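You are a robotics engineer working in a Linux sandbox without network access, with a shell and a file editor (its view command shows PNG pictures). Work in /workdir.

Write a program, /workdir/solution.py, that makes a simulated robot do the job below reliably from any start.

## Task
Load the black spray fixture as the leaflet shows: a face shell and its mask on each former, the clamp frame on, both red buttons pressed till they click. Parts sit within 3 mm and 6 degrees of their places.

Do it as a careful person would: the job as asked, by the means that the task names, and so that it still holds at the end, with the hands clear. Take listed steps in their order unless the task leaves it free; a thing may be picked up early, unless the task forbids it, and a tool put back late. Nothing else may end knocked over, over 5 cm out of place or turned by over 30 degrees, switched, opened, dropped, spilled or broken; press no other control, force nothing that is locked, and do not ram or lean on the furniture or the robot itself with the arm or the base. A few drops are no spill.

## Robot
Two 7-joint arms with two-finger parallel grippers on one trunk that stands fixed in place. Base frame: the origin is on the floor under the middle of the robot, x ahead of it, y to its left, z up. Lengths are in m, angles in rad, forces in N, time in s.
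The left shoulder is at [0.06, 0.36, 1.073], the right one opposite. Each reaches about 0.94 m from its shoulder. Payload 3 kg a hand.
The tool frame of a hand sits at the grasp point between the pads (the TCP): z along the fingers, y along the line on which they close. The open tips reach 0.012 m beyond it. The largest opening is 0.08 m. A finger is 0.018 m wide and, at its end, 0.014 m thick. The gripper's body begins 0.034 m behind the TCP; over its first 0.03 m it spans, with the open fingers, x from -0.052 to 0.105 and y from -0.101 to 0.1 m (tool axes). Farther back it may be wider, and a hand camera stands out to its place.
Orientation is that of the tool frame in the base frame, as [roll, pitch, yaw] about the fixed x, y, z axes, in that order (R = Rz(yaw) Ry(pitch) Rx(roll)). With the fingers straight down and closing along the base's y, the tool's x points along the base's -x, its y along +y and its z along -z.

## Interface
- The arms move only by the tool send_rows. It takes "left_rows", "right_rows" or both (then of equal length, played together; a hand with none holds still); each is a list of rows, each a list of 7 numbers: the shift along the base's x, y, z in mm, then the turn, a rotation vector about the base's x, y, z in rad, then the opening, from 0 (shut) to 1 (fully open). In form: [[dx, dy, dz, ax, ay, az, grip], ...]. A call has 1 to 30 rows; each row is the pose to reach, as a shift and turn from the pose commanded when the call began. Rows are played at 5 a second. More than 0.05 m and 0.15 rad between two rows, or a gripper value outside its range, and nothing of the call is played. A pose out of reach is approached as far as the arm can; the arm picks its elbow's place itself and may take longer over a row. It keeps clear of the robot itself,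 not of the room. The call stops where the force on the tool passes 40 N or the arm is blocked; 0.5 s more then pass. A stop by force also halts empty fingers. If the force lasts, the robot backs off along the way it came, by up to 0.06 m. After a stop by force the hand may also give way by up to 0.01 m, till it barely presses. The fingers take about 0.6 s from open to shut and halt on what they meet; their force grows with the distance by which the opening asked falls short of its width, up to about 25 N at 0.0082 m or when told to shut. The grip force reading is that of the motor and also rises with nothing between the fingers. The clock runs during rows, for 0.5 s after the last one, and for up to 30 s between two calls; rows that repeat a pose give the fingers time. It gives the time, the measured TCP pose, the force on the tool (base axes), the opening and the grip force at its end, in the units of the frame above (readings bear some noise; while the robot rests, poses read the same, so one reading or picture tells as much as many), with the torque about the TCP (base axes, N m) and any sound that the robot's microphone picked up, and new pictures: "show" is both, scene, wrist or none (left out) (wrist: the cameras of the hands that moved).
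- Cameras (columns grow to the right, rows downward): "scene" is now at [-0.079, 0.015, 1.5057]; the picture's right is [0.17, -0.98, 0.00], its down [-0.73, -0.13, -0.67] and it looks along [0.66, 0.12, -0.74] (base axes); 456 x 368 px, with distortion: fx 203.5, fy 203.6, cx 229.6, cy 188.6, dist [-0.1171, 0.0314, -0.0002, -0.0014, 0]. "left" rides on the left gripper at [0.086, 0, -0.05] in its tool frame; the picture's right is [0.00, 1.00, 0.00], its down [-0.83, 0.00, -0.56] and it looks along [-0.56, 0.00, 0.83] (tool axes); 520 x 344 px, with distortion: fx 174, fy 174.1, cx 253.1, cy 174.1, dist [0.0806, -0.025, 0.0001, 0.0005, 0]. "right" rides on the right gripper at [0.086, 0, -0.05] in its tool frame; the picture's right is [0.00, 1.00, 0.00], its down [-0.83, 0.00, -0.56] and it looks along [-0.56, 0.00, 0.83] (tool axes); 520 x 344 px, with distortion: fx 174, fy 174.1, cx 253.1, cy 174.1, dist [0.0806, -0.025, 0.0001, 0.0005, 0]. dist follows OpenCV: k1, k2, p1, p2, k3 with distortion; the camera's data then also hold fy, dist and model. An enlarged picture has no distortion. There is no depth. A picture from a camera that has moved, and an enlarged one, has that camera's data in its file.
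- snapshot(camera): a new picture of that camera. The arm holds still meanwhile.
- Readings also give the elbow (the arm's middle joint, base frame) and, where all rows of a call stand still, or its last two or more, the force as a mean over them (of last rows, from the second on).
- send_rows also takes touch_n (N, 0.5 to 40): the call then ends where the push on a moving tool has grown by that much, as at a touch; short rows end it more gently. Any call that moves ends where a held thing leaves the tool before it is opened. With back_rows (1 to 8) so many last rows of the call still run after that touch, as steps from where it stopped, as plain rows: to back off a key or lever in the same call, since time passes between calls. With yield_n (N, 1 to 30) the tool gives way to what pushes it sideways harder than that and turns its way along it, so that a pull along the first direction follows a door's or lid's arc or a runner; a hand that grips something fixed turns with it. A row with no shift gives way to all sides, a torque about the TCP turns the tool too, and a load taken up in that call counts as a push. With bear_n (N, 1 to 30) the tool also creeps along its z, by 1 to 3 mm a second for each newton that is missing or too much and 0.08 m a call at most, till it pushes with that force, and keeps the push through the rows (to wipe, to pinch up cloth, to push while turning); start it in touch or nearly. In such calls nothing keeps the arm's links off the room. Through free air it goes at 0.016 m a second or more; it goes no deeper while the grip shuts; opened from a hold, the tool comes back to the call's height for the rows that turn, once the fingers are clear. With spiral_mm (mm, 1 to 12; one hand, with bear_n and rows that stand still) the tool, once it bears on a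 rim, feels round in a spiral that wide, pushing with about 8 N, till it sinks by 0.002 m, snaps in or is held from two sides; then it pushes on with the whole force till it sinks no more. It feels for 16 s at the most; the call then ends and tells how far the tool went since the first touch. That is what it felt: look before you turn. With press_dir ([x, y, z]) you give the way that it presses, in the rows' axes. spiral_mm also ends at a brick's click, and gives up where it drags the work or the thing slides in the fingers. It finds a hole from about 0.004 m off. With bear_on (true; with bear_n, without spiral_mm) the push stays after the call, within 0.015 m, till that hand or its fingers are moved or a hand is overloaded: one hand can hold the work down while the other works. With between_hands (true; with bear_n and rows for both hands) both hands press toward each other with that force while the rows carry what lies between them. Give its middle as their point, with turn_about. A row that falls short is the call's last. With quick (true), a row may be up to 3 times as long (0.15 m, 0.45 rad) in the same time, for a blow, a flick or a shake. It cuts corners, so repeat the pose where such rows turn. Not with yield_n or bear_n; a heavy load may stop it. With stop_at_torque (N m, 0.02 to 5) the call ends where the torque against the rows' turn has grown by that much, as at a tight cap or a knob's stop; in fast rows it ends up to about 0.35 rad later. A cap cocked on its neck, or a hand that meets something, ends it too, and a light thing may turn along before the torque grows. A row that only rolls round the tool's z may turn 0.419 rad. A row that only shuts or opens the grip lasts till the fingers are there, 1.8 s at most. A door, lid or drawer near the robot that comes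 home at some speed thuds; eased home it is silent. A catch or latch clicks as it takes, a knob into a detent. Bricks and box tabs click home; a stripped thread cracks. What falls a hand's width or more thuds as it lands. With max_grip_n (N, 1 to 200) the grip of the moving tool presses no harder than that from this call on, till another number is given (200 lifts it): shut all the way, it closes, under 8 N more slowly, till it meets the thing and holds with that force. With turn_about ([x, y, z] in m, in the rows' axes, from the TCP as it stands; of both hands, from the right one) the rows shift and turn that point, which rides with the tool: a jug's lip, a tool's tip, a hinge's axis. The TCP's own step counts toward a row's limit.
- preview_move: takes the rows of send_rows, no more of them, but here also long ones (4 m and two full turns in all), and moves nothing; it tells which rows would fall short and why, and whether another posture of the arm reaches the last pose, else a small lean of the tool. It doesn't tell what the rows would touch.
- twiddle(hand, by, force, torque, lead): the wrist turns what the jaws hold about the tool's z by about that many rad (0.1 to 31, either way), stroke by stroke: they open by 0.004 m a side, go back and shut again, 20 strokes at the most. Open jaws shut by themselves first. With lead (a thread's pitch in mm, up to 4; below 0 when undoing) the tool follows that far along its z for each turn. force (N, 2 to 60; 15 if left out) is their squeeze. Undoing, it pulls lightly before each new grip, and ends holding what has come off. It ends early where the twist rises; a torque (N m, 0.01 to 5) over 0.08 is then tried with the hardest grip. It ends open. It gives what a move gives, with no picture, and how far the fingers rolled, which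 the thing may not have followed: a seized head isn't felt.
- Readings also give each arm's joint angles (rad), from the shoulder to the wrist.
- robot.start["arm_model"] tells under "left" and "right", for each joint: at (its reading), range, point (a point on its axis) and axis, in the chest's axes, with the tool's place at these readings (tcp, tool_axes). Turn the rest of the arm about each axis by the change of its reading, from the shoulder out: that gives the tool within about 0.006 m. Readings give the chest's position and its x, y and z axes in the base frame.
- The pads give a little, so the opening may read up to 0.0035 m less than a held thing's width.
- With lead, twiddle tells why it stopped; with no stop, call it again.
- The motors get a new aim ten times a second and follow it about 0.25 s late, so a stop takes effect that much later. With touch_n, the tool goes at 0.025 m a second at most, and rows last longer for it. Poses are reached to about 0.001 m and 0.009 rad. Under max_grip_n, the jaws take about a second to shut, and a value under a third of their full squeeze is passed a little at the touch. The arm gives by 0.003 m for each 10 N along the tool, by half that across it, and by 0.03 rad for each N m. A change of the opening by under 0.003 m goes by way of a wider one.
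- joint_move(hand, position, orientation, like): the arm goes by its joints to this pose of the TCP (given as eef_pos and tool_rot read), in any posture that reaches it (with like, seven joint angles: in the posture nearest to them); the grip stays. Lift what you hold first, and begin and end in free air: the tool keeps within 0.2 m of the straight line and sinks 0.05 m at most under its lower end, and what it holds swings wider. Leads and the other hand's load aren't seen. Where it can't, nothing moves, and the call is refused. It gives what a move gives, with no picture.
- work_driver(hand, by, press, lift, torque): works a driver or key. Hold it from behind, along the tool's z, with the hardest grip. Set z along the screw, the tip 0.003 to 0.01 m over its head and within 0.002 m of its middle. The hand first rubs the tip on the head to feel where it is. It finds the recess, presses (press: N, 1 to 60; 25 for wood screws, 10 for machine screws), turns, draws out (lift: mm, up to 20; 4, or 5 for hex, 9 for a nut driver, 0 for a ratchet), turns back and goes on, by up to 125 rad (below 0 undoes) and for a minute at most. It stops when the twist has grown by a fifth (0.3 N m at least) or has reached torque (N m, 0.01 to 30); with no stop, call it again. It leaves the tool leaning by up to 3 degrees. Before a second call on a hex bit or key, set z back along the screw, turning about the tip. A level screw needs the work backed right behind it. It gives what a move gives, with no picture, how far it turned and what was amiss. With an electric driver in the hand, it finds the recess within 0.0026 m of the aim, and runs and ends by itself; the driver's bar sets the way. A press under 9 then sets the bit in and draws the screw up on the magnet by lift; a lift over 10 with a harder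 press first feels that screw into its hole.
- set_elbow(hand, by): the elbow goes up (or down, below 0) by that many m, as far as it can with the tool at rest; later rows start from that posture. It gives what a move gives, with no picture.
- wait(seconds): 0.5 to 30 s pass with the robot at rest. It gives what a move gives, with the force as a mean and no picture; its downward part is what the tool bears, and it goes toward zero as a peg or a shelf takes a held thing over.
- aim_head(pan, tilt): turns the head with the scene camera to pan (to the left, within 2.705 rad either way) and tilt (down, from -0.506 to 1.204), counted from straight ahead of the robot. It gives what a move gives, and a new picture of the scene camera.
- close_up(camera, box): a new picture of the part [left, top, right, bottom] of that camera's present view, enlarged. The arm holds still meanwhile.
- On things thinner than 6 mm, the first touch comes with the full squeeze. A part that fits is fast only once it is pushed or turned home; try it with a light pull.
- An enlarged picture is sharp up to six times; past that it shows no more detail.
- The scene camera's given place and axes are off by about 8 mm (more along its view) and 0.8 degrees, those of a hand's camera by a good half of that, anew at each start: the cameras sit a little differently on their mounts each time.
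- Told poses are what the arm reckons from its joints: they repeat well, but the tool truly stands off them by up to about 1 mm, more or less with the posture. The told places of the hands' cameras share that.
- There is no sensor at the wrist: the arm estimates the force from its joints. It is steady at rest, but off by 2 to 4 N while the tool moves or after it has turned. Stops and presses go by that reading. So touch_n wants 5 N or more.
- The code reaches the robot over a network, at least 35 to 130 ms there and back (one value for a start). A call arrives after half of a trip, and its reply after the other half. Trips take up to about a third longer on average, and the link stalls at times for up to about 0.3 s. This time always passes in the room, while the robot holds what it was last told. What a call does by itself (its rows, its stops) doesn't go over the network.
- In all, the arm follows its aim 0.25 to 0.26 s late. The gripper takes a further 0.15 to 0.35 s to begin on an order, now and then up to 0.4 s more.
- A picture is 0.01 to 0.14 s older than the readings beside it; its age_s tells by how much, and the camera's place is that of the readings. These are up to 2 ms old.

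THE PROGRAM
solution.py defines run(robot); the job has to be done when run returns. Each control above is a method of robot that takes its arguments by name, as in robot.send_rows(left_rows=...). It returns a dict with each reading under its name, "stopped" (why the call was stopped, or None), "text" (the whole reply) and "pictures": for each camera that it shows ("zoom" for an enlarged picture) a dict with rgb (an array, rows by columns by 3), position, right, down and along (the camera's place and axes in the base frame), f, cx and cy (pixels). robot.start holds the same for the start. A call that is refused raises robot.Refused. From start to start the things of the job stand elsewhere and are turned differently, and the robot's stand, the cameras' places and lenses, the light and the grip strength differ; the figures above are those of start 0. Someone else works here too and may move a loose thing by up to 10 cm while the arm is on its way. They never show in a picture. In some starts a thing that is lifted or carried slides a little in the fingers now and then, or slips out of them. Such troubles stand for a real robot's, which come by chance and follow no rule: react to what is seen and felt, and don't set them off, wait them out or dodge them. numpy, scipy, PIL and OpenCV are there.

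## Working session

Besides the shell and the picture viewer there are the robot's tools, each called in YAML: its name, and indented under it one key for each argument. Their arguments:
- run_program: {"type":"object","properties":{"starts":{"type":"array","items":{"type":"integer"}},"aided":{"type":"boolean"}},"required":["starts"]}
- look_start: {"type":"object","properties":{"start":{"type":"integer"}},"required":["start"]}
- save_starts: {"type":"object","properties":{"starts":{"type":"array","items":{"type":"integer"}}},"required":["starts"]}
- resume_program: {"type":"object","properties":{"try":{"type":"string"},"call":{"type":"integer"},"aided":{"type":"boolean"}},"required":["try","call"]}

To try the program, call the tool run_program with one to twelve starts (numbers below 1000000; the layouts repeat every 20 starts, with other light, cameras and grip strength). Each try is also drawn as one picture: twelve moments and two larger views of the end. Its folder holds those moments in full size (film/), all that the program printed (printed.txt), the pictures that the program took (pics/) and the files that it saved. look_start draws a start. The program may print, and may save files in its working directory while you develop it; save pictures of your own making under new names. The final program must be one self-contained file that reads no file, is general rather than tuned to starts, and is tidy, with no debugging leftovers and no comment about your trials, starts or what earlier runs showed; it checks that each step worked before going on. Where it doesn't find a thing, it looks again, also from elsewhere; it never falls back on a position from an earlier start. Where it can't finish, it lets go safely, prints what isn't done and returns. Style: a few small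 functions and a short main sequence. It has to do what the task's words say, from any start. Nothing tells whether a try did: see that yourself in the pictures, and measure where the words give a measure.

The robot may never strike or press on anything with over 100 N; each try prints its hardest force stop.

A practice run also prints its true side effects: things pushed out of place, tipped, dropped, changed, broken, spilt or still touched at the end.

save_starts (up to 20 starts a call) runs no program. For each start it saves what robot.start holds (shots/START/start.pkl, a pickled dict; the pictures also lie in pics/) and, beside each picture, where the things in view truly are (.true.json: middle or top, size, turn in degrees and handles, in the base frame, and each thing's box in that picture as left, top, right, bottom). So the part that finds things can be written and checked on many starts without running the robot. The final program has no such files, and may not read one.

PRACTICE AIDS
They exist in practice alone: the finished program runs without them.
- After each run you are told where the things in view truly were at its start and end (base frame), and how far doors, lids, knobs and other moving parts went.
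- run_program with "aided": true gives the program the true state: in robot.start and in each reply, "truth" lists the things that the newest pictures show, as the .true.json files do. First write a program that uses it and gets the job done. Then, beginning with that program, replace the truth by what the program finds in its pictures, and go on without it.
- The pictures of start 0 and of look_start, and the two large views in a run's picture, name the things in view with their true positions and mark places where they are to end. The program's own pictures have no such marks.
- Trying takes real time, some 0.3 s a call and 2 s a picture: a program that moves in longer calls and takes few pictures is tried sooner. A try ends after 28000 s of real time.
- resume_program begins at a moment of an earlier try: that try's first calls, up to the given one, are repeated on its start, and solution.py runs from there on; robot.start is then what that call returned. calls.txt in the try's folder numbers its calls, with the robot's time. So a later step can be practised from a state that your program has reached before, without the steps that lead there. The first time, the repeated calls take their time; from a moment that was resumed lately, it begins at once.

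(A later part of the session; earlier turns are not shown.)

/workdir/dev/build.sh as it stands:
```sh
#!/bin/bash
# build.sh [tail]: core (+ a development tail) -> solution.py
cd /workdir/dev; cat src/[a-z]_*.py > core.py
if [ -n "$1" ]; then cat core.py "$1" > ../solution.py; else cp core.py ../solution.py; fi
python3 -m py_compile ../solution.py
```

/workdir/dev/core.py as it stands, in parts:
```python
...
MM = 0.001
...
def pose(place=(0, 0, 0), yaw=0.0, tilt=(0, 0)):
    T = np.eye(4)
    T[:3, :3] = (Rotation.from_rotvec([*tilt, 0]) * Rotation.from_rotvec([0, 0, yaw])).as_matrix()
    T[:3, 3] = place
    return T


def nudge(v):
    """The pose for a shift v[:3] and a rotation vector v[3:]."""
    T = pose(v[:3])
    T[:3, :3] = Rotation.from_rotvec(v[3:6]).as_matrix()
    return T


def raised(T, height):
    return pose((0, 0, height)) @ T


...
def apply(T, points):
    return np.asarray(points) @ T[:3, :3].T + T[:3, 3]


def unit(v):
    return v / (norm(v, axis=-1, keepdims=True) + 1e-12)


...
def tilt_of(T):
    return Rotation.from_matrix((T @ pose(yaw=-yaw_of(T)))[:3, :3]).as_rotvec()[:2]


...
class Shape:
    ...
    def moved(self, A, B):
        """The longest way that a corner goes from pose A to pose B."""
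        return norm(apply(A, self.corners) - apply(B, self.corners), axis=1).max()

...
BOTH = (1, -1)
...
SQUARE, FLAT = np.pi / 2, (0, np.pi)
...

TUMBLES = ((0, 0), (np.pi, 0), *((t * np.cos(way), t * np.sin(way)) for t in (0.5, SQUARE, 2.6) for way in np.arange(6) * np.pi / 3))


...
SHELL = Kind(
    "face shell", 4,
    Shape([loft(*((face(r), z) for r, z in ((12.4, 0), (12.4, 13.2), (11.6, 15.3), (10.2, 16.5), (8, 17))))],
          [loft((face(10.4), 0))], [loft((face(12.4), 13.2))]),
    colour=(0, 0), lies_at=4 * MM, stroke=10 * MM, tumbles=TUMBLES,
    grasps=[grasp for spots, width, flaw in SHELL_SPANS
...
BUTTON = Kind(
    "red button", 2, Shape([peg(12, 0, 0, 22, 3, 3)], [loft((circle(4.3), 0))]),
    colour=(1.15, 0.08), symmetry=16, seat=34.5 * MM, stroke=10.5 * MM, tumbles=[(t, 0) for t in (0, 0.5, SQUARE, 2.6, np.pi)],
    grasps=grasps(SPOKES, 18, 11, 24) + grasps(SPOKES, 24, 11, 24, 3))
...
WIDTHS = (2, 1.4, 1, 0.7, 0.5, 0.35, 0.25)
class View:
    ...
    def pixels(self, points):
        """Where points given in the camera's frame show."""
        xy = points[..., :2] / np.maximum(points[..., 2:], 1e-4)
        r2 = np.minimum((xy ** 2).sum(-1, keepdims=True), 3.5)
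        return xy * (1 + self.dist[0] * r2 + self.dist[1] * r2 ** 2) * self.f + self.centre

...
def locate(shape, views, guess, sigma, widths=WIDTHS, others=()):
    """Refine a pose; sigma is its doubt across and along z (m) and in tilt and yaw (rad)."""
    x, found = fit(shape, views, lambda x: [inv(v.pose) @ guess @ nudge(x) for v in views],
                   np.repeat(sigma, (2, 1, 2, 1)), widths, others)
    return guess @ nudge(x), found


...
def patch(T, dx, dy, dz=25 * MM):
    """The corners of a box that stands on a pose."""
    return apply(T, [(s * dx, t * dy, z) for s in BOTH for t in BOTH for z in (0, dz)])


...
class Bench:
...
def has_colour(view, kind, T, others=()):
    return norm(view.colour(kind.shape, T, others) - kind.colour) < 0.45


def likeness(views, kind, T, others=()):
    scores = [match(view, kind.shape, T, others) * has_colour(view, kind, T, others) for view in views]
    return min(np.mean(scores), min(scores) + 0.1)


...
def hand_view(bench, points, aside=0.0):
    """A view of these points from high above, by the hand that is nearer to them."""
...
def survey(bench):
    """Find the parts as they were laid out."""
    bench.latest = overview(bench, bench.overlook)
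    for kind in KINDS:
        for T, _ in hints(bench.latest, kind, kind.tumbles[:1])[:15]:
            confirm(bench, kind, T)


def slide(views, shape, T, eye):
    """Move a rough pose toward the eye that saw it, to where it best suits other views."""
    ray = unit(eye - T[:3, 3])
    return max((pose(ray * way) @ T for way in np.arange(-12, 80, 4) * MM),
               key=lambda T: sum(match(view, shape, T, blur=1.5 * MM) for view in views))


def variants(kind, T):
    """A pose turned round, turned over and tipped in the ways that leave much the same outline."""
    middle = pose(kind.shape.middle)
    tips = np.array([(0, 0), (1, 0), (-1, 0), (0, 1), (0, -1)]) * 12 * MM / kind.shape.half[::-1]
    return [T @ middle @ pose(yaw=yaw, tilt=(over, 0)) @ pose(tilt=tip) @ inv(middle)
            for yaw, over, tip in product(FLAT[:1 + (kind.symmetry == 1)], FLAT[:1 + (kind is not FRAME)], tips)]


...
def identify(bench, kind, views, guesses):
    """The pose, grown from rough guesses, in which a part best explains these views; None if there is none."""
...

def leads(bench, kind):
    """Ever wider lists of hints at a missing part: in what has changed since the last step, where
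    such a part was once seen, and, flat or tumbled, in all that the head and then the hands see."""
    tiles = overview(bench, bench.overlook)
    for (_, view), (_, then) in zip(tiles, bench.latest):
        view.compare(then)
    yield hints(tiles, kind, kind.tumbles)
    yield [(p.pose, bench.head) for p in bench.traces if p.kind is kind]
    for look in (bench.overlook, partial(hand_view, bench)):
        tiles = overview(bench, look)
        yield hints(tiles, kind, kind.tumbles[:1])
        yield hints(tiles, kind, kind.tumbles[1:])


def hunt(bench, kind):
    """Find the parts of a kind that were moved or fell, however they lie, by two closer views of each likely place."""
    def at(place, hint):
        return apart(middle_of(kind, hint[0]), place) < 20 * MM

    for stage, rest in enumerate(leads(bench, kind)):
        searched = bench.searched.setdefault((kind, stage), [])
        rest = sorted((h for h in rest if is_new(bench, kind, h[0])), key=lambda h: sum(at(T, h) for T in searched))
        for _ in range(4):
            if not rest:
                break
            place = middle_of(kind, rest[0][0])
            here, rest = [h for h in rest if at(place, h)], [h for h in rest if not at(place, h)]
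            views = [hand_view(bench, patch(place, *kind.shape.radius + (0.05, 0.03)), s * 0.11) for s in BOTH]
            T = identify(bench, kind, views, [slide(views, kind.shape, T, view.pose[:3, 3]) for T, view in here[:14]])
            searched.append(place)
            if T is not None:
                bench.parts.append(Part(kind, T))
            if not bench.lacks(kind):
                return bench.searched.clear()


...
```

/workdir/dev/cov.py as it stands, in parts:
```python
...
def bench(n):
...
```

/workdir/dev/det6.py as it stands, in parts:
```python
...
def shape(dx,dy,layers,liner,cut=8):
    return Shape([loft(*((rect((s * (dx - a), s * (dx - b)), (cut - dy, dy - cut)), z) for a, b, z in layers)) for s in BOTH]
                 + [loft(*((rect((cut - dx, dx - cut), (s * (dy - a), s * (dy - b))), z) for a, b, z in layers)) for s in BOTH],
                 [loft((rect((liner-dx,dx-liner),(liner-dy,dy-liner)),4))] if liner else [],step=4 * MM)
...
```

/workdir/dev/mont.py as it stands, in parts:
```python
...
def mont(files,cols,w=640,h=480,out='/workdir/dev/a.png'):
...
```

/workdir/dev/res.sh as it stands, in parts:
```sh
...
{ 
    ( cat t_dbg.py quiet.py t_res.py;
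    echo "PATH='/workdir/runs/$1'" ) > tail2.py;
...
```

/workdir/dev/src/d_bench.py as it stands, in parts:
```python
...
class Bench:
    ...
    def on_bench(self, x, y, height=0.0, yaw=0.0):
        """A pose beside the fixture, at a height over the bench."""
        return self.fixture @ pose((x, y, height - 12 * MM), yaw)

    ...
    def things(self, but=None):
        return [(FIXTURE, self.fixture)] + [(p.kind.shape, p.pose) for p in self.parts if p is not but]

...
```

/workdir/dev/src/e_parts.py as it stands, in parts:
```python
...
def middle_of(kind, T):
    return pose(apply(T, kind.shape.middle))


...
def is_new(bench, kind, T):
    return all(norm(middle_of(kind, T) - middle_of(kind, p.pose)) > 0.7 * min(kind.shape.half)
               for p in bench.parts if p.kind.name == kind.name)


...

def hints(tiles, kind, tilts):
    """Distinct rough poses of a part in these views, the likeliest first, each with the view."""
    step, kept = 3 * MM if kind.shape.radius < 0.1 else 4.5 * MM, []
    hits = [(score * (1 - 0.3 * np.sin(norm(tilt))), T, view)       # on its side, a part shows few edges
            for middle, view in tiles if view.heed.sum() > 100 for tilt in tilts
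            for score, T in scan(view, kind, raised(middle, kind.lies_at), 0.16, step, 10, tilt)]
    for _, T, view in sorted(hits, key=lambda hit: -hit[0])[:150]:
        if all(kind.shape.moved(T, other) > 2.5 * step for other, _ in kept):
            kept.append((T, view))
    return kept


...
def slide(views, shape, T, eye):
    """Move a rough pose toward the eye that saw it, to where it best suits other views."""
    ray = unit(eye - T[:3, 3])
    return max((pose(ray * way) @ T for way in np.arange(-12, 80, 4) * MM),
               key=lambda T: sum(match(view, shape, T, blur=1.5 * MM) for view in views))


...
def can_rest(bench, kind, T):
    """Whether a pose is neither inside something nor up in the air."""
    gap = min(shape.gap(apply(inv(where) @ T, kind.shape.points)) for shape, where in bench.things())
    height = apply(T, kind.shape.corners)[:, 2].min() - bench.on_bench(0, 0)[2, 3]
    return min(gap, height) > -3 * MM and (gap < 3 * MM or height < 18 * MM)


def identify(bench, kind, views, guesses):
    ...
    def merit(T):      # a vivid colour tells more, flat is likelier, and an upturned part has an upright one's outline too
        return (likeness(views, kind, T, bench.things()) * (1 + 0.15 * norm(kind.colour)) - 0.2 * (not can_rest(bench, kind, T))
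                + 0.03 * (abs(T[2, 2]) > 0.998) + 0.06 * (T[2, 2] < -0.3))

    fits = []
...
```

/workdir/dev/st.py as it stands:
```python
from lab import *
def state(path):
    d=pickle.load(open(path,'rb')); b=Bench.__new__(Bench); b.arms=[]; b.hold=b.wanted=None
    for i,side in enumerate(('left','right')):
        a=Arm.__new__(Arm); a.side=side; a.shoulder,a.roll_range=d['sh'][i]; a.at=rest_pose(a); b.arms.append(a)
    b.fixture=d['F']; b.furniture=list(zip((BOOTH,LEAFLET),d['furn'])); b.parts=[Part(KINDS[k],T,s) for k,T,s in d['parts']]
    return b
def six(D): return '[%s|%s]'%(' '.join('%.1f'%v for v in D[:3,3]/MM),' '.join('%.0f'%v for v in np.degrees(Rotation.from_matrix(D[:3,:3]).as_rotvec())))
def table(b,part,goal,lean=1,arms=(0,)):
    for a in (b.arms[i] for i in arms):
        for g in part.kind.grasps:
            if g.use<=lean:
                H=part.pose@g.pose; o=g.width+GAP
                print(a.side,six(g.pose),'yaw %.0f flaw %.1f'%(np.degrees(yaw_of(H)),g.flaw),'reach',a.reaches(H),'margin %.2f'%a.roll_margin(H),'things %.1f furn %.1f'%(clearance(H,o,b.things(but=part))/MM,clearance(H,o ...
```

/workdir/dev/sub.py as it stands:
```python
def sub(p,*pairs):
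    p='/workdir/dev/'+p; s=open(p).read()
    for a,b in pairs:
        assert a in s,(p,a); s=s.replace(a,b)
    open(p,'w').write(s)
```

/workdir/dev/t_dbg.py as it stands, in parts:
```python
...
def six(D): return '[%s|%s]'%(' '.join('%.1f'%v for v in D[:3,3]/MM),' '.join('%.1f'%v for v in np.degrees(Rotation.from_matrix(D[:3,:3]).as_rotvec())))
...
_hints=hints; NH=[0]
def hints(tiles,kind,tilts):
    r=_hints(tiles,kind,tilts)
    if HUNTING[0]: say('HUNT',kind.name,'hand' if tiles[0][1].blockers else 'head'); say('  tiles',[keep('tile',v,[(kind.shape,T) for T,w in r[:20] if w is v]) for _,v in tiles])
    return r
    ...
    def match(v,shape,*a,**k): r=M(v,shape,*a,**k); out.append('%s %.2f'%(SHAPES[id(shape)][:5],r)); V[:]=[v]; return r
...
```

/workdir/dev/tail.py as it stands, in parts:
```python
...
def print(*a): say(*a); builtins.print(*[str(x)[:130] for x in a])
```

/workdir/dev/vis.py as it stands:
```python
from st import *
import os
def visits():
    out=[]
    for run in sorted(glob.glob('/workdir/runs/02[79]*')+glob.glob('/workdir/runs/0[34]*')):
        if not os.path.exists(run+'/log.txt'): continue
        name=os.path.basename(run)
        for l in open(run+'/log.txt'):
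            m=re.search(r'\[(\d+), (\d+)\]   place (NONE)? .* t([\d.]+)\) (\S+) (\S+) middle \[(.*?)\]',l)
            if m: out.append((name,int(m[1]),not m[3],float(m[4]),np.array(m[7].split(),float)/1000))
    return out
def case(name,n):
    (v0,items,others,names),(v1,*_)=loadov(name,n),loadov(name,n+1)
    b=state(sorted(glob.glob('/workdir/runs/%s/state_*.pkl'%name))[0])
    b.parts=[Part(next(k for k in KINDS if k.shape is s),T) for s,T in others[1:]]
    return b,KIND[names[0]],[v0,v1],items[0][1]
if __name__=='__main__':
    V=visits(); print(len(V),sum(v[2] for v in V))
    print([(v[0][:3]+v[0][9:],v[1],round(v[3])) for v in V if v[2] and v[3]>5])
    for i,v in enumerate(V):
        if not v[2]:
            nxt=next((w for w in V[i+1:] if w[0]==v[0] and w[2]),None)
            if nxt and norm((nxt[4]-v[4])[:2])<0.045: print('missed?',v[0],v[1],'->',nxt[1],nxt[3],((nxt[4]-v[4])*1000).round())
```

View /workdir/dev/a.png

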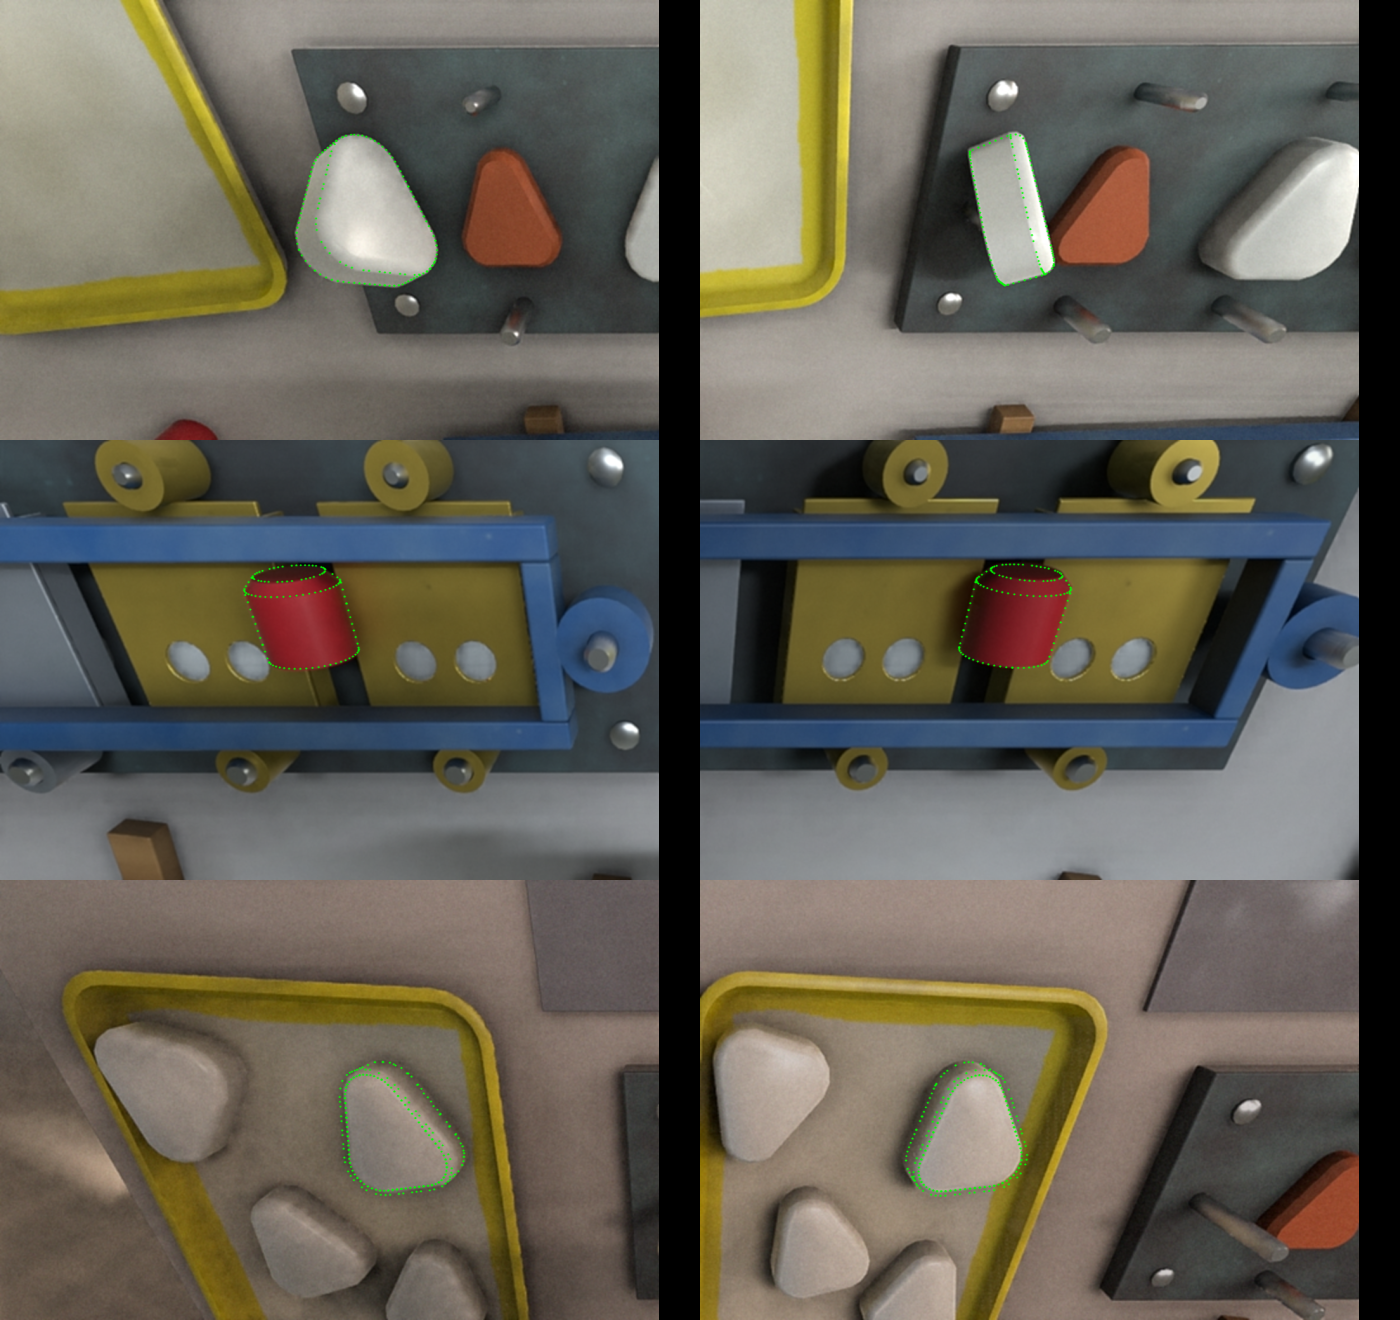

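```bash
cd /workdir/dev; cat > up.py <<'EOF'
from vis import *
out=[];ims=[]
for v in visits():
    if not v[2]: continue
    b,kind,views,R=case(v[0],v[1])
    if kind is not SHELL: continue
    fits=[locate(kind.shape,views,T,s,w)[0] for T in variants(kind,R)[0:10] for s,w in (((4*MM,4*MM,.1,.2),(3,2,*WIDTHS)),)]
    sc=[likeness(views,kind,T,b.things()) for T in fits]
    U=max(((s,i) for i,s in enumerate(sc) if fits[i][2,2]>0),default=(0,0)); D=max(((s,i) for i,s in enumerate(sc) if fits[i][2,2]<=0),default=(0,0))
    out.append((v[0],v[1],fits[U[1]],fits[D[1]],R))
    print(len(out)-1,v[0],v[1],'tilt %.0f'%v[3],'up %.2f down %.2f'%(U[0],D[0]),flush=True)
    uv=views[0].pixels(apply(inv(views[0].pose)@R,kind.shape.middle)).astype(int); r=int(views[0].f*0.04/(inv(views[0].pose)@R)[2,3])
    im=np.uint8(views[0].rgb[max(0,uv[1]-r):uv[1]+r,max(0,uv[0]-r):uv[0]+r,::-1]); im=cv2.resize(im,(170,170)); cv2.putText(im,str(len(out)-1),(3,18),0,.6,(0,255,255),2); ims.append(im)
pickle.dump(out,open('up.pkl','wb')); mont(ims,9,170,170)
EOF
OMP_NUM_THREADS=1 timeout 570 python3 up.py | paste - - | column -t
```

```text
bash: column: command not found
Traceback (most recent call last):
  File "/workdir/dev/up.py", line 5, in <module>
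    b,kind,views,R=case(v[0],v[1])
                   ~~~~^^^^^^^^^^^
  File "/workdir/dev/vis.py", line 16, in case
    return b,KIND[names[0]],[v0,v1],items[0][1]
             ~~~~^^^^^^^^^^
KeyError: 'tray0'
```

View /workdir/dev/a.png

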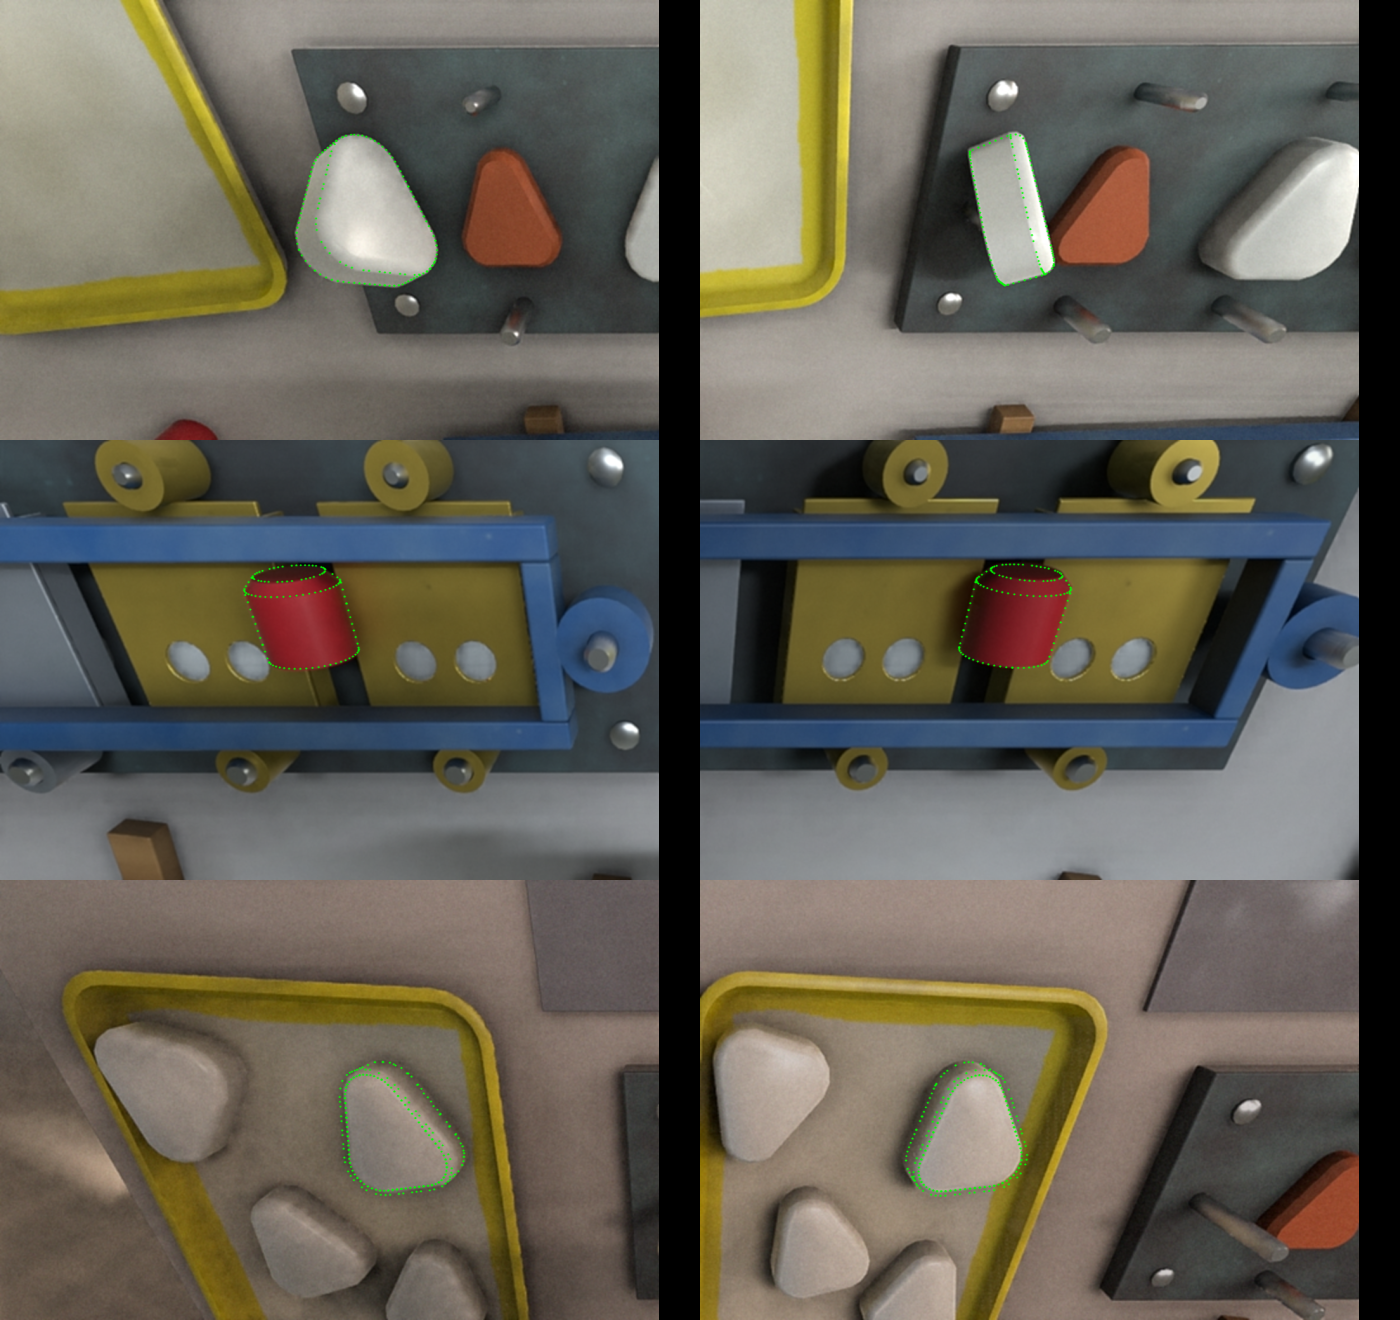

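```bash
cd /workdir/dev; sed -i "s/return b,KIND\[names\[0\]\],/return b,next(k for k in KINDS if k.shape is items[0][0]),/" vis.py; OMP_NUM_THREADS=1 timeout 570 python3 up.py | paste - -
```

```text
0 027_start40 37 tilt 0 up 0.87 down 0.71	1 027_start40 58 tilt 1 up 0.91 down 0.72
2 027_start49 37 tilt 166 up 0.90 down 0.91	3 027_start49 60 tilt 163 up 0.85 down 0.89
4 027_start49 81 tilt 156 up 0.90 down 0.94	5 027_start49 109 tilt 1 up 0.92 down 0.75
6 027_start49 134 tilt 179 up 0.96 down 0.93	7 027_start55 37 tilt 30 up 0.93 down 0.86
8 027_start55 63 tilt 0 up 0.86 down 0.73	9 027_start55 83 tilt 156 up 0.93 down 0.92
10 027_start56 40 tilt 167 up 0.96 down 0.94	11 027_start57 34 tilt 178 up 0.95 down 0.94
12 027_start57 58 tilt 178 up 0.96 down 0.95	13 027_start57 94 tilt 178 up 0.94 down 0.90
14 029_start44 42 tilt 178 up 0.93 down 0.92	15 029_start54 46 tilt 151 up 0.88 down 0.85
16 029_start57 39 tilt 162 up 0.93 down 0.92	17 029_start57 71 tilt 156 up 0.91 down 0.89
18 031_start214 38 tilt 0 up 0.85 down 0.70	19 032_start203 42 tilt 20 up 0.95 down 0.70
20 032_start203 66 tilt 1 up 0.90 down 0.76	21 032_start216 38 tilt 14 up 0.96 down 0.69
22 032_start307 38 tilt 1 up 0.85 down 0.72	23 032_start308 48 tilt 162 up 0.94 down 0.89
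24 033_start414 42 tilt 162 up 0.96 down 0.95	25 033_start415 42 tilt 5 up 0.86 down 0.71
26 033_start448 47 tilt 18 up 0.86 down 0.66	27 037_start60 34 tilt 18 up 0.96 down 0.69
28 037_start60 58 tilt 1 up 0.93 down 0.78	29 037_start63 48 tilt 0 up 0.80 down 0.67
30 037_start65 42 tilt 0 up 0.87 down 0.68	31 037_start65 72 tilt 1 up 0.81 down 0.68
32 037_start66 46 tilt 0 up 0.81 down 0.69	33 037_start66 65 tilt 1 up 0.85 down 0.67
34 037_start68 52 tilt 0 up 0.83 down 0.70	35 037_start68 71 tilt 1 up 0.85 down 0.71
36 037_start71 51 tilt 176 up 0.80 down 0.71	37 037_start71 94 tilt 178 up 0.94 down 0.89
38 037_start73 44 tilt 1 up 0.86 down 0.67	39 037_start73 88 tilt 3 up 0.88 down 0.79
40 037_start76 42 tilt 17 up 0.96 down 0.75	41 037_start76 62 tilt 17 up 0.96 down 0.74
42 037_start76 122 tilt 70 up 0.92 down 0.74	43 041_start504 46 tilt 1 up 0.88 down 0.72
```

View /workdir/dev/a.png

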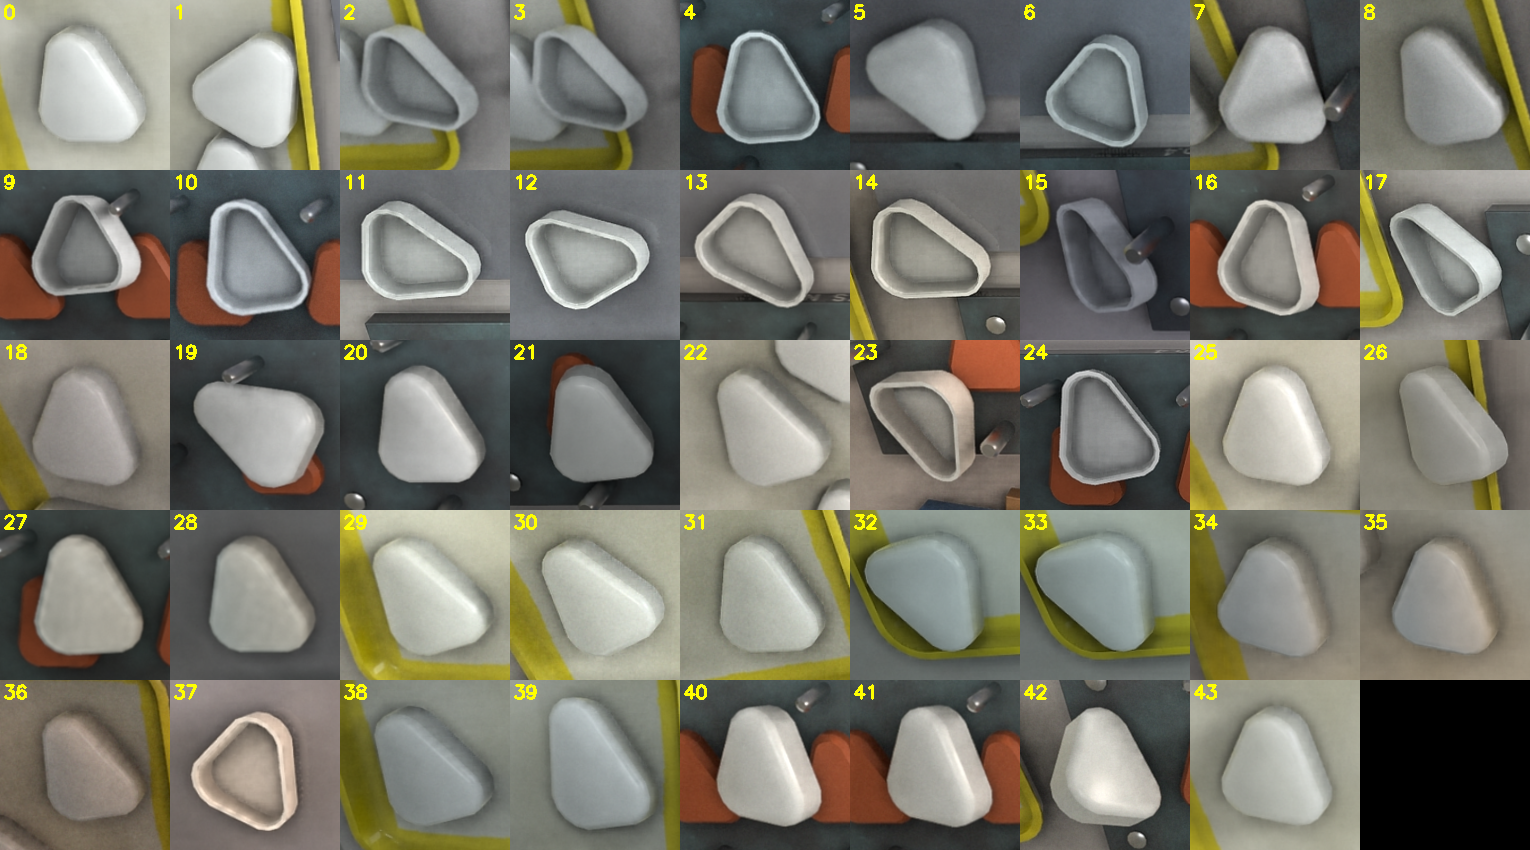

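```bash
cd /workdir/dev; python3 - <<'EOF'
from sub import sub
sub('src/e_parts.py',
('''        return (likeness(views, kind, T, bench.things()) * (1 + 0.15 * norm(kind.colour)) - 0.2 * (not can_rest(bench, kind, T))
                + 0.03 * (abs(T[2, 2]) > 0.998) + 0.06 * (T[2, 2] < -0.3))
''','''        score = likeness(views, kind, T, bench.things()) * (1 + 0.15 * norm(kind.colour))
        return (score - 0.2 * (not can_rest(bench, kind, T))
                + 0.03 * (abs(T[2, 2]) > 0.998) + 0.06 * (T[2, 2] < -0.3 and score > 0.8))
'''),
('''def hints(tiles, kind, tilts):''','''def hints(tiles, kind, tilts, span=0.16):'''),
('''kind.lies_at), 0.16, step, 10, tilt)]''','''kind.lies_at), span, step, 10, tilt)]'''))
sub('t_dbg.py',("def hints(tiles,kind,tilts):\n    r=_hints(tiles,kind,tilts)\n    if HUNTING[0]:","def hints(tiles,kind,tilts,*a):\n    r=_hints(tiles,kind,tilts,*a)\n    if HUNTING[0] and not a:"))
EOF
./build.sh tail.py; cat > ls2.py <<'EOF'
from vis import *
def ring(ts,n): return [(t*np.cos(w),t*np.sin(w)) for t in ts for w in np.arange(n)*2*np.pi/n]
def P(s):
    a,b=s.strip('[]').split('|'); return nudge(np.r_[np.array(a.split(),float)/1000,np.radians(np.array(b.split(),float))])
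V={(v[0],v[1]):v for v in visits()}
A='[644.8 168.6 772.7|-10 27 10]';S='[488.5 -54.2 781.7|-58 -39 -7]';B='[495.6 167.5 788.9|125 -2 -128]'
hard={('037_start63',143):A,('037_start63',159):A,('037_start63',264):'[649.9 151.6 765.8|9 29 68]',('037_start76',88):S,('037_start76',92):S,('037_start76',108):S,('029_start54',98):B,('029_start54',106):B,('037_start73',160):'[509.2 51.4 776.7|27 12 4]'}
keys=list(hard)+[k for k,v in V.items() if v[2] and 9<v[3]<170][::2]
def dist(kind,T,R):
    if kind is BUTTON: return norm(middle_of(kind,T)-middle_of(kind,R))+0.012*(1-abs(T[:3,2]@R[:3,2])**2)**.5
    return min(kind.shape.moved(X,R) for X in variants(kind,T)[::5])
if __name__=='__main__':
  for key in keys[int(sys.argv[1])::2]:
    b,kind,views,R=case(*key); R=P(hard[key]) if key in hard else R; row=[]
    middle=pose((*V[key][4][:2],b.on_bench(0,0,12*MM)[2,3]))
    for tilts in (kind.tumbles,[(0,0),(np.pi,0)]+ring((0.5,1.05,1.57,2.1,2.6),8),[(0,0),(np.pi,0)]+ring((0.55,1.25,1.9,2.6),12)):
        t=time.time()
        H=[h for h in hints([(middle,v) for v in views],kind,tilts,0.04) if is_new(b,kind,h[0])][:60]
        G=[slide(views,kind.shape,T,v.pose[:3,3]) for T,v in H]
        sc=np.array([sum(match(v,kind.shape,T,blur=1.5*MM) for v in views) for T in G]); D=np.array([dist(kind,T,R) for T in G])/MM
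        o=np.argsort(-sc); good=np.flatnonzero(D[o]<13)
        row.append('%s/%s best8 %.0f %.0fs'%(np.flatnonzero(D<13)[:1],good[:1],D[o[:8]].min(),time.time()-t))
    print(key[0][:3]+key[0][9:],key[1],kind.name[:5],'%.0f'%np.degrees(norm(tilt_of(R))),' | '.join(row),flush=True)
EOF
export OMP_NUM_THREADS=1; (timeout 570 python3 ls2.py 0 > o0.txt &  timeout 570 python3 ls2.py 1 > o1.txt; wait); cat o0.txt o1.txt
```

```text
03763 143 steel 29 [0]/[0] best8 7 16s | [16]/[3] best8 6 22s | [0]/[12] best8 94 25s
03763 264 steel 29 [0]/[0] best8 13 15s | [0]/[2] best8 4 22s | [0]/[0] best8 5 24s
03776 92 face  70 []/[] best8 29 8s | [12]/[0] best8 5 10s | [14]/[0] best8 5 11s
02954 98 red b 89 [8]/[9] best8 14 1s | []/[] best8 14 9s | []/[] best8 14 10s
03773 160 steel 30 []/[] best8 14 16s | [1]/[5] best8 13 22s | [0]/[0] best8 6 26s
02749 81 face  156 [0]/[0] best8 6 8s | [0]/[0] best8 6 10s | [0]/[0] best8 6 10s
02758 55 steel 10 [1]/[2] best8 10 14s | [1]/[3] best8 10 21s | [1]/[2] best8 10 24s
02944 108 clamp 31 []/[] best8 22 5s | []/[] best8 31 47s | []/[] best8 52 53s
02957 71 face  156 [0]/[0] best8 7 7s | [0]/[0] best8 7 10s | [0]/[0] best8 7 10s
032216 38 face  14 [0]/[0] best8 7 8s | [0]/[0] best8 7 9s | [0]/[0] best8 7 11s
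03760 34 face  18 [0]/[0] best8 8 8s | [0]/[0] best8 8 9s | [0]/[0] best8 8 12s
03763 159 steel 29 [0]/[0] best8 7 15s | [9]/[1] best8 7 23s | [0]/[1] best8 7 24s
03776 88 face  70 []/[] best8 34 9s | [15]/[1] best8 6 11s | [15]/[0] best8 5 11s
03776 108 face  70 []/[] best8 30 9s | [14]/[3] best8 6 10s | [16]/[0] best8 5 11s
02954 106 red b 89 [8]/[9] best8 13 2s | []/[] best8 13 11s | []/[] best8 14 11s
02749 37 face  166 [0]/[0] best8 8 8s | [0]/[0] best8 8 10s | [0]/[0] best8 8 10s
02755 83 face  156 [0]/[0] best8 9 7s | [0]/[0] best8 9 9s | [0]/[0] best8 5 10s
02937 85 clamp 11 []/[] best8 15 5s | []/[] best8 15 47s | []/[] best8 158 53s
02954 225 red b 88 [8]/[8] best8 13 2s | [1]/[22] best8 13 10s | []/[] best8 13 10s
031203 54 brass 10 [0]/[0] best8 13 14s | [0]/[1] best8 13 22s | [0]/[0] best8 13 27s
033414 42 face  162 [0]/[0] best8 9 9s | [0]/[0] best8 9 10s | [0]/[0] best8 7 11s
03760 118 brass 20 [50]/[18] best8 16 15s | []/[] best8 14 23s | [2]/[0] best8 10 24s
03773 128 steel 22 [1]/[0] best8 9 15s | [0]/[0] best8 5 23s | [5]/[0] best8 11 27s
```

```bash
cd /workdir/dev; python3 - <<'EOF'
from sub import sub
sub('src/a_shapes.py',
('''TUMBLES = ((0, 0), (np.pi, 0), *((t * np.cos(way), t * np.sin(way)) for t in (0.5, SQUARE, 2.6) for way in np.arange(6) * np.pi / 3))
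''','''TUMBLES = ((0, 0), (np.pi, 0), *(k * np.pi / 6 * np.array([np.cos(way), np.sin(way)])
                                 for k in range(1, 6) for way in np.arange(1 - k % 2, 12, 2) * np.pi / 6))
'''))
sub('src/e_parts.py',
('''def hints(tiles, kind, tilts, span=0.16):
    """Distinct rough poses of a part in these views, the likeliest first, each with the view."""''',
'''def hints(bench, tiles, kind, tilts, span=0.16):
    """Distinct rough poses of a further part in these views, the likeliest first, each with the view."""'''),
('''span, step, 10, tilt)]''','''span, step, 10, tilt) if is_new(bench, kind, T)]'''),
('''hints(bench.latest, kind, kind.tumbles[:1])''','''hints(bench, bench.latest, kind, kind.tumbles[:1])'''),
('''def slide(views, shape, T, eye):
    """Move a rough pose toward the eye that saw it, to where it best suits other views."""
    ray = unit(eye - T[:3, 3])
    return max((pose(ray * way) @ T for way in np.arange(-12, 80, 4) * MM),
               key=lambda T: sum(match(view, shape, T, blur=1.5 * MM) for view in views))
''','''def slide(views, kind, hinted):
    """Move rough poses toward the eyes that saw them, to where they best suit these views; the best come first."""
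    def score(T):
        return sum(match(view, kind.shape, T, blur=1.5 * MM) for view in views)

    return sorted((max((pose(unit((eye.pose - T)[:3, 3]) * way) @ T for way in np.arange(-12, 80, 4) * MM), key=score)
                   for T, eye in hinted), key=score, reverse=True)
'''),
('''def leads(bench, kind):''','''def examine(bench, kind, place, hinted):
    """The pose of a part near a place, however it lies, from two closer views; None if they show none."""
    views = [hand_view(bench, patch(place, *kind.shape.radius + (0.05, 0.03)), s * 0.11) for s in BOTH]
    middle = raised(place, (bench.fixture - place)[2, 3])
    fresh = hints(bench, [(middle, view) for view in views], kind, kind.tumbles, 0.04)
    return identify(bench, kind, views, slide(views, kind, hinted[:14]) + slide(views, kind, fresh[:60])[:8])


def leads(bench, kind):'''),
('''    yield hints(tiles, kind, kind.tumbles)
    yield [(p.pose, bench.head) for p in bench.traces if p.kind is kind]
''','''    yield hints(bench, tiles, kind, kind.tumbles)
    yield [(p.pose, bench.head) for p in bench.traces if p.kind is kind and is_new(bench, kind, p.pose)]
'''),
('''        yield hints(tiles, kind, kind.tumbles[:1])
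        yield hints(tiles, kind, kind.tumbles[1:])''','''        yield hints(bench, tiles, kind, kind.tumbles[:1])
        yield hints(bench, tiles, kind, kind.tumbles[1:])'''),
('''    """Find the parts of a kind that were moved or fell, however they lie, by two closer views of each likely place."""''',
'''    """Find the parts of a kind that were moved or fell, going first to likely places that were not searched yet."""'''),
('''        rest = sorted((h for h in rest if is_new(bench, kind, h[0])), key=lambda h: sum(at(T, h) for T in searched))
''','''        rest.sort(key=lambda h: sum(at(T, h) for T in searched))
'''),
('''            views = [hand_view(bench, patch(place, *kind.shape.radius + (0.05, 0.03)), s * 0.11) for s in BOTH]
            T = identify(bench, kind, views, [slide(views, kind.shape, T, view.pose[:3, 3]) for T, view in here[:14]])
            searched.append(place)
            if T is not None:
''','''            searched.append(place)
            if (T := examine(bench, kind, place, here)) is not None:
'''))
sub('t_dbg.py',("def hints(tiles,kind,tilts,*a):\n    r=_hints(tiles,kind,tilts,*a)","def hints(b,tiles,kind,tilts,*a):\n    r=_hints(b,tiles,kind,tilts,*a)"))
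EOF
cat t_dbg.py quiet.py > tail.py; ./build.sh tail.py; cat > ls3.py <<'EOF'
from ls2 import *
import core
print([(round(norm(t),2),round(np.degrees(np.arctan2(t[1],t[0])))) for t in TUMBLES]) if sys.argv[1]=='0' and len(sys.argv)<3 else 0
if len(sys.argv)>2:
    rng=np.random.default_rng(1); neg=[k for k,v in V.items() if not v[2] and k not in hard]; keys=[neg[i] for i in rng.permutation(len(neg))[:70]]
for key in keys[int(sys.argv[1])::2]:
    b,kind,views,R=case(*key); R=P(hard[key]) if key in hard else R
    it=iter(views); core.hand_view=lambda *a: next(it); t=time.time()
    T=examine(b,kind,pose(V[key][4]),[])
    print(key[0][:3]+key[0][9:],key[1],kind.name[:5],'%.0f'%np.degrees(norm(tilt_of(R))),None if T is None else '%.1f mm '%(kind.shape.moved(T,R)/MM)+six(T)+' %.2f'%likeness(views,kind,T,b.things()),'%.0f s'%(time.time()-t),flush=True)
EOF
export OMP_NUM_THREADS=1; (timeout 570 python3 ls3.py 0 > o0.txt &  timeout 570 python3 ls3.py 1 > o1.txt; wait); cat o0.txt o1.txt | sed 's/np.float64//g'
```

```text
[((0.0), 0), ((3.14), 0), ((0.52), 0), ((0.52), 60), ((0.52), 120), ((0.52), 180), ((0.52), -120), ((0.52), -60), ((1.05), 30), ((1.05), 90), ((1.05), 150), ((1.05), -150), ((1.05), -90), ((1.05), -30), ((1.57), 0), ((1.57), 60), ((1.57), 120), ((1.57), 180), ((1.57), -120), ((1.57), -60), ((2.09), 30), ((2.09), 90), ((2.09), 150), ((2.09), -150), ((2.09), -90), ((2.09), -30), ((2.62), 0), ((2.62), 60), ((2.62), 120), ((2.62), 180), ((2.62), -120), ((2.62), -60)]
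03763 143 steel 29 None 30 s
03763 264 steel 29 None 29 s
03776 92 face  70 0.1 mm [488.5 -54.2 781.7|-58 -39 -7] 0.93 19 s
02954 98 red b 89 24.4 mm [495.5 167.6 789.3|-9 -88 10] 0.63 7 s
03773 160 steel 30 0.5 mm [509.2 51.3 776.7|27 12 4] 0.73 41 s
02749 81 face  156 0.0 mm [534.0 95.0 782.3|157 -3 11] 0.94 21 s
02758 55 steel 10 0.4 mm [608.0 320.7 750.6|9 -0 -1] 0.80 41 s
02944 108 clamp 31 None 16 s
02957 71 face  156 0.0 mm [557.9 -95.9 770.1|-150 -45 -4] 0.89 22 s
032216 38 face  14 0.0 mm [495.9 5.0 769.1|-12 6 0] 0.96 22 s
03760 34 face  18 0.3 mm [574.2 20.3 766.9|-16 -7 -2] 0.96 21 s
03763 497 steel 29 None 29 s
03776 42 face  17 0.0 mm [481.0 39.1 767.8|15 -8 -7] 0.96 21 s
03776 188 steel 30 0.0 mm [512.4 122.3 777.6|27 12 3] 0.76 44 s
03763 159 steel 29 0.9 mm [644.6 168.6 772.3|-10 27 10] 0.78 42 s
03776 88 face  70 0.3 mm [488.7 -54.2 781.6|-58 -39 -7] 0.93 21 s
03776 108 face  70 0.6 mm [488.5 -54.1 782.1|-58 -39 -7] 0.91 21 s
02954 106 red b 89 7.1 mm [495.9 167.8 788.7|106 -32 -109] 0.64 7 s
02749 37 face  166 0.0 mm [547.9 -116.8 780.5|-90 148 20] 0.91 21 s
02755 83 face  156 5.1 mm [571.1 38.1 784.6|86 146 32] 0.92 21 s
02937 85 clamp 11 0.5 mm [701.9 91.9 756.8|0 -11 -0] 0.85 15 s
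02954 225 red b 88 5.5 mm [495.7 167.9 788.1|120 -8 -124] 0.66 8 s
031203 54 brass 10 0.0 mm [695.1 375.8 763.0|0 -10 9] 0.85 43 s
033414 42 face  162 0.0 mm [464.3 23.6 782.8|163 8 12] 0.96 22 s
03760 118 brass 20 0.1 mm [751.3 377.9 763.3|-17 -9 -2] 0.83 44 s
03773 128 steel 22 0.1 mm [610.7 248.4 765.7|-15 17 17] 0.77 42 s
03776 122 face  70 0.1 mm [488.8 -54.3 781.5|-58 -39 -7] 0.93 25 s
```

```bash
cd /workdir/dev; cat > tmp.py <<'EOF'
from ls2 import *
key=[('037_start63',143),('037_start63',264)][int(sys.argv[1])]
b,kind,views,R=case(*key); R=P(hard[key]); place=pose(V[key][4])
middle = raised(place, (b.fixture - place)[2, 3])
fresh = hints(b, [(middle, view) for view in views], kind, kind.tumbles, 0.04)
print(key,[round(dist(kind,T,R)/MM) for T,v in fresh[:60]])
G=slide(views,kind,fresh[:60])
for T in G[:14]: print(six(T),'%.0f'%(dist(kind,T,R)/MM),[round(float(match(v,kind.shape,T,blur=1.5*MM)),2) for v in views],[bool(has_colour(v,kind,T)) for v in views],can_rest(b,kind,T))
print([round(dist(kind,T,R)/MM) for T in G])
EOF
export OMP_NUM_THREADS=1; (python3 tmp.py 0 > o0.txt & python3 tmp.py 1 > o1.txt; wait); cat o0.txt o1.txt
```

```text
('037_start63', 143) [13, 106, 106, 112, 10, 70, 70, 111, 74, 11, 111, 99, 88, 88, 104, 72, 116, 72, 99, 94, 71, 77, 113, 11, 88, 83, 74, 83, 114, 83, 101, 122, 94, 78, 120, 70, 110, 83, 114, 107, 73, 114, 112, 51, 112, 72, 73, 82, 90, 88, 112, 96, 72, 75, 118, 61, 85, 72, 100, 123]
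[680.1 112.0 778.5|-62 37 -109] 123 [0.65, 0.64] [True, True] False
[709.9 105.7 773.5|-120 -57 63] 131 [0.65, 0.61] [True, True] False
[687.6 150.8 767.9|62 37 109] 90 [0.61, 0.63] [True, True] False
[710.0 110.0 773.5|116 -70 -68] 122 [0.68, 0.54] [True, True] False
[710.0 106.3 773.5|-153 7 89] 95 [0.6, 0.58] [True, True] False
[710.0 106.3 773.5|-6 -120 -3] 95 [0.55, 0.58] [True, True] False
[690.8 137.2 760.9|-34 52 -48] 97 [0.58, 0.54] [True, True] False
[705.8 122.4 775.5|118 -63 -66] 108 [0.56, 0.54] [True, True] False
[705.7 129.2 775.6|-114 -76 71] 120 [0.54, 0.55] [True, True] False
[683.2 129.5 771.3|3 60 -5] 77 [0.55, 0.54] [True, True] False
[689.2 121.8 764.3|90 -0 156] 86 [0.61, 0.48] [True, True] False
[705.7 129.2 775.6|68 -102 -32] 120 [0.55, 0.54] [True, True] False
[684.6 116.2 760.6|62 37 109] 114 [0.61, 0.46] [True, True] False
[644.7 166.6 774.3|-17 25 10] 6 [0.53, 0.52] [True, True] True
[123, 131, 90, 122, 95, 95, 97, 108, 120, 77, 86, 120, 114, 6, 70, 91, 116, 107, 119, 91, 72, 115, 115, 124, 107, 90, 76, 104, 68, 119, 71, 95, 113, 9, 78, 73, 77, 88, 51, 81, 121, 6, 84, 98, 60, 7, 106, 121, 106, 132, 120, 95, 103, 75, 68, 65, 92, 99, 98, 101]
('037_start63', 264) [68, 84, 71, 68, 54, 71, 87, 80, 45, 87, 103, 84, 94, 63, 84, 83, 70, 44, 65, 103, 61, 63, 64, 54, 103, 51, 63, 83, 88, 87, 84, 73, 88, 69, 60, 87, 81, 68, 102, 108, 87, 82, 63, 108, 92, 73, 61, 87, 67, 66, 85, 84, 10, 62, 67, 58, 97, 84, 58, 79]
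[679.9 114.6 771.3|-62 37 -109] 61 [0.61, 0.61] [True, True] False
[699.6 112.2 795.4|-6 -120 -3] 104 [0.64, 0.56] [True, True] False
[681.7 121.2 760.9|-30 55 -57] 88 [0.6, 0.54] [True, True] False
[710.2 107.6 773.6|-118 -63 66] 75 [0.53, 0.58] [True, True] False
[678.1 109.0 762.0|88 -4 152] 110 [0.59, 0.49] [True, True] False
[683.3 108.4 808.9|-63 -106 35] 93 [0.49, 0.58] [True, True] True
[701.7 110.7 792.2|59 -109 -38] 67 [0.64, 0.43] [True, True] False
[699.5 130.1 791.3|6 -120 3] 87 [0.57, 0.48] [True, True] False
[698.9 124.6 796.9|-156 0 90] 91 [0.55, 0.5] [True, True] False
[693.7 122.9 804.8|59 -109 -38] 61 [0.65, 0.38] [True, True] False
[676.9 115.5 771.3|34 52 48] 62 [0.4, 0.63] [True, True] False
[681.5 143.7 761.5|63 30 99] 78 [0.53, 0.49] [True, True] False
[705.7 127.2 785.6|-112 -82 73] 67 [0.53, 0.49] [True, True] False
[688.1 163.6 761.3|83 -12 144] 90 [0.52, 0.48] [True, True] False
[61, 104, 88, 75, 110, 93, 67, 87, 91, 61, 62, 78, 67, 90, 64, 94, 93, 81, 83, 89, 61, 97, 77, 63, 95, 68, 81, 97, 86, 80, 70, 94, 13, 103, 62, 81, 73, 61, 81, 108, 74, 93, 86, 73, 56, 65, 51, 83, 83, 103, 60, 87, 60, 73, 41, 93, 80, 62, 77, 75]
```

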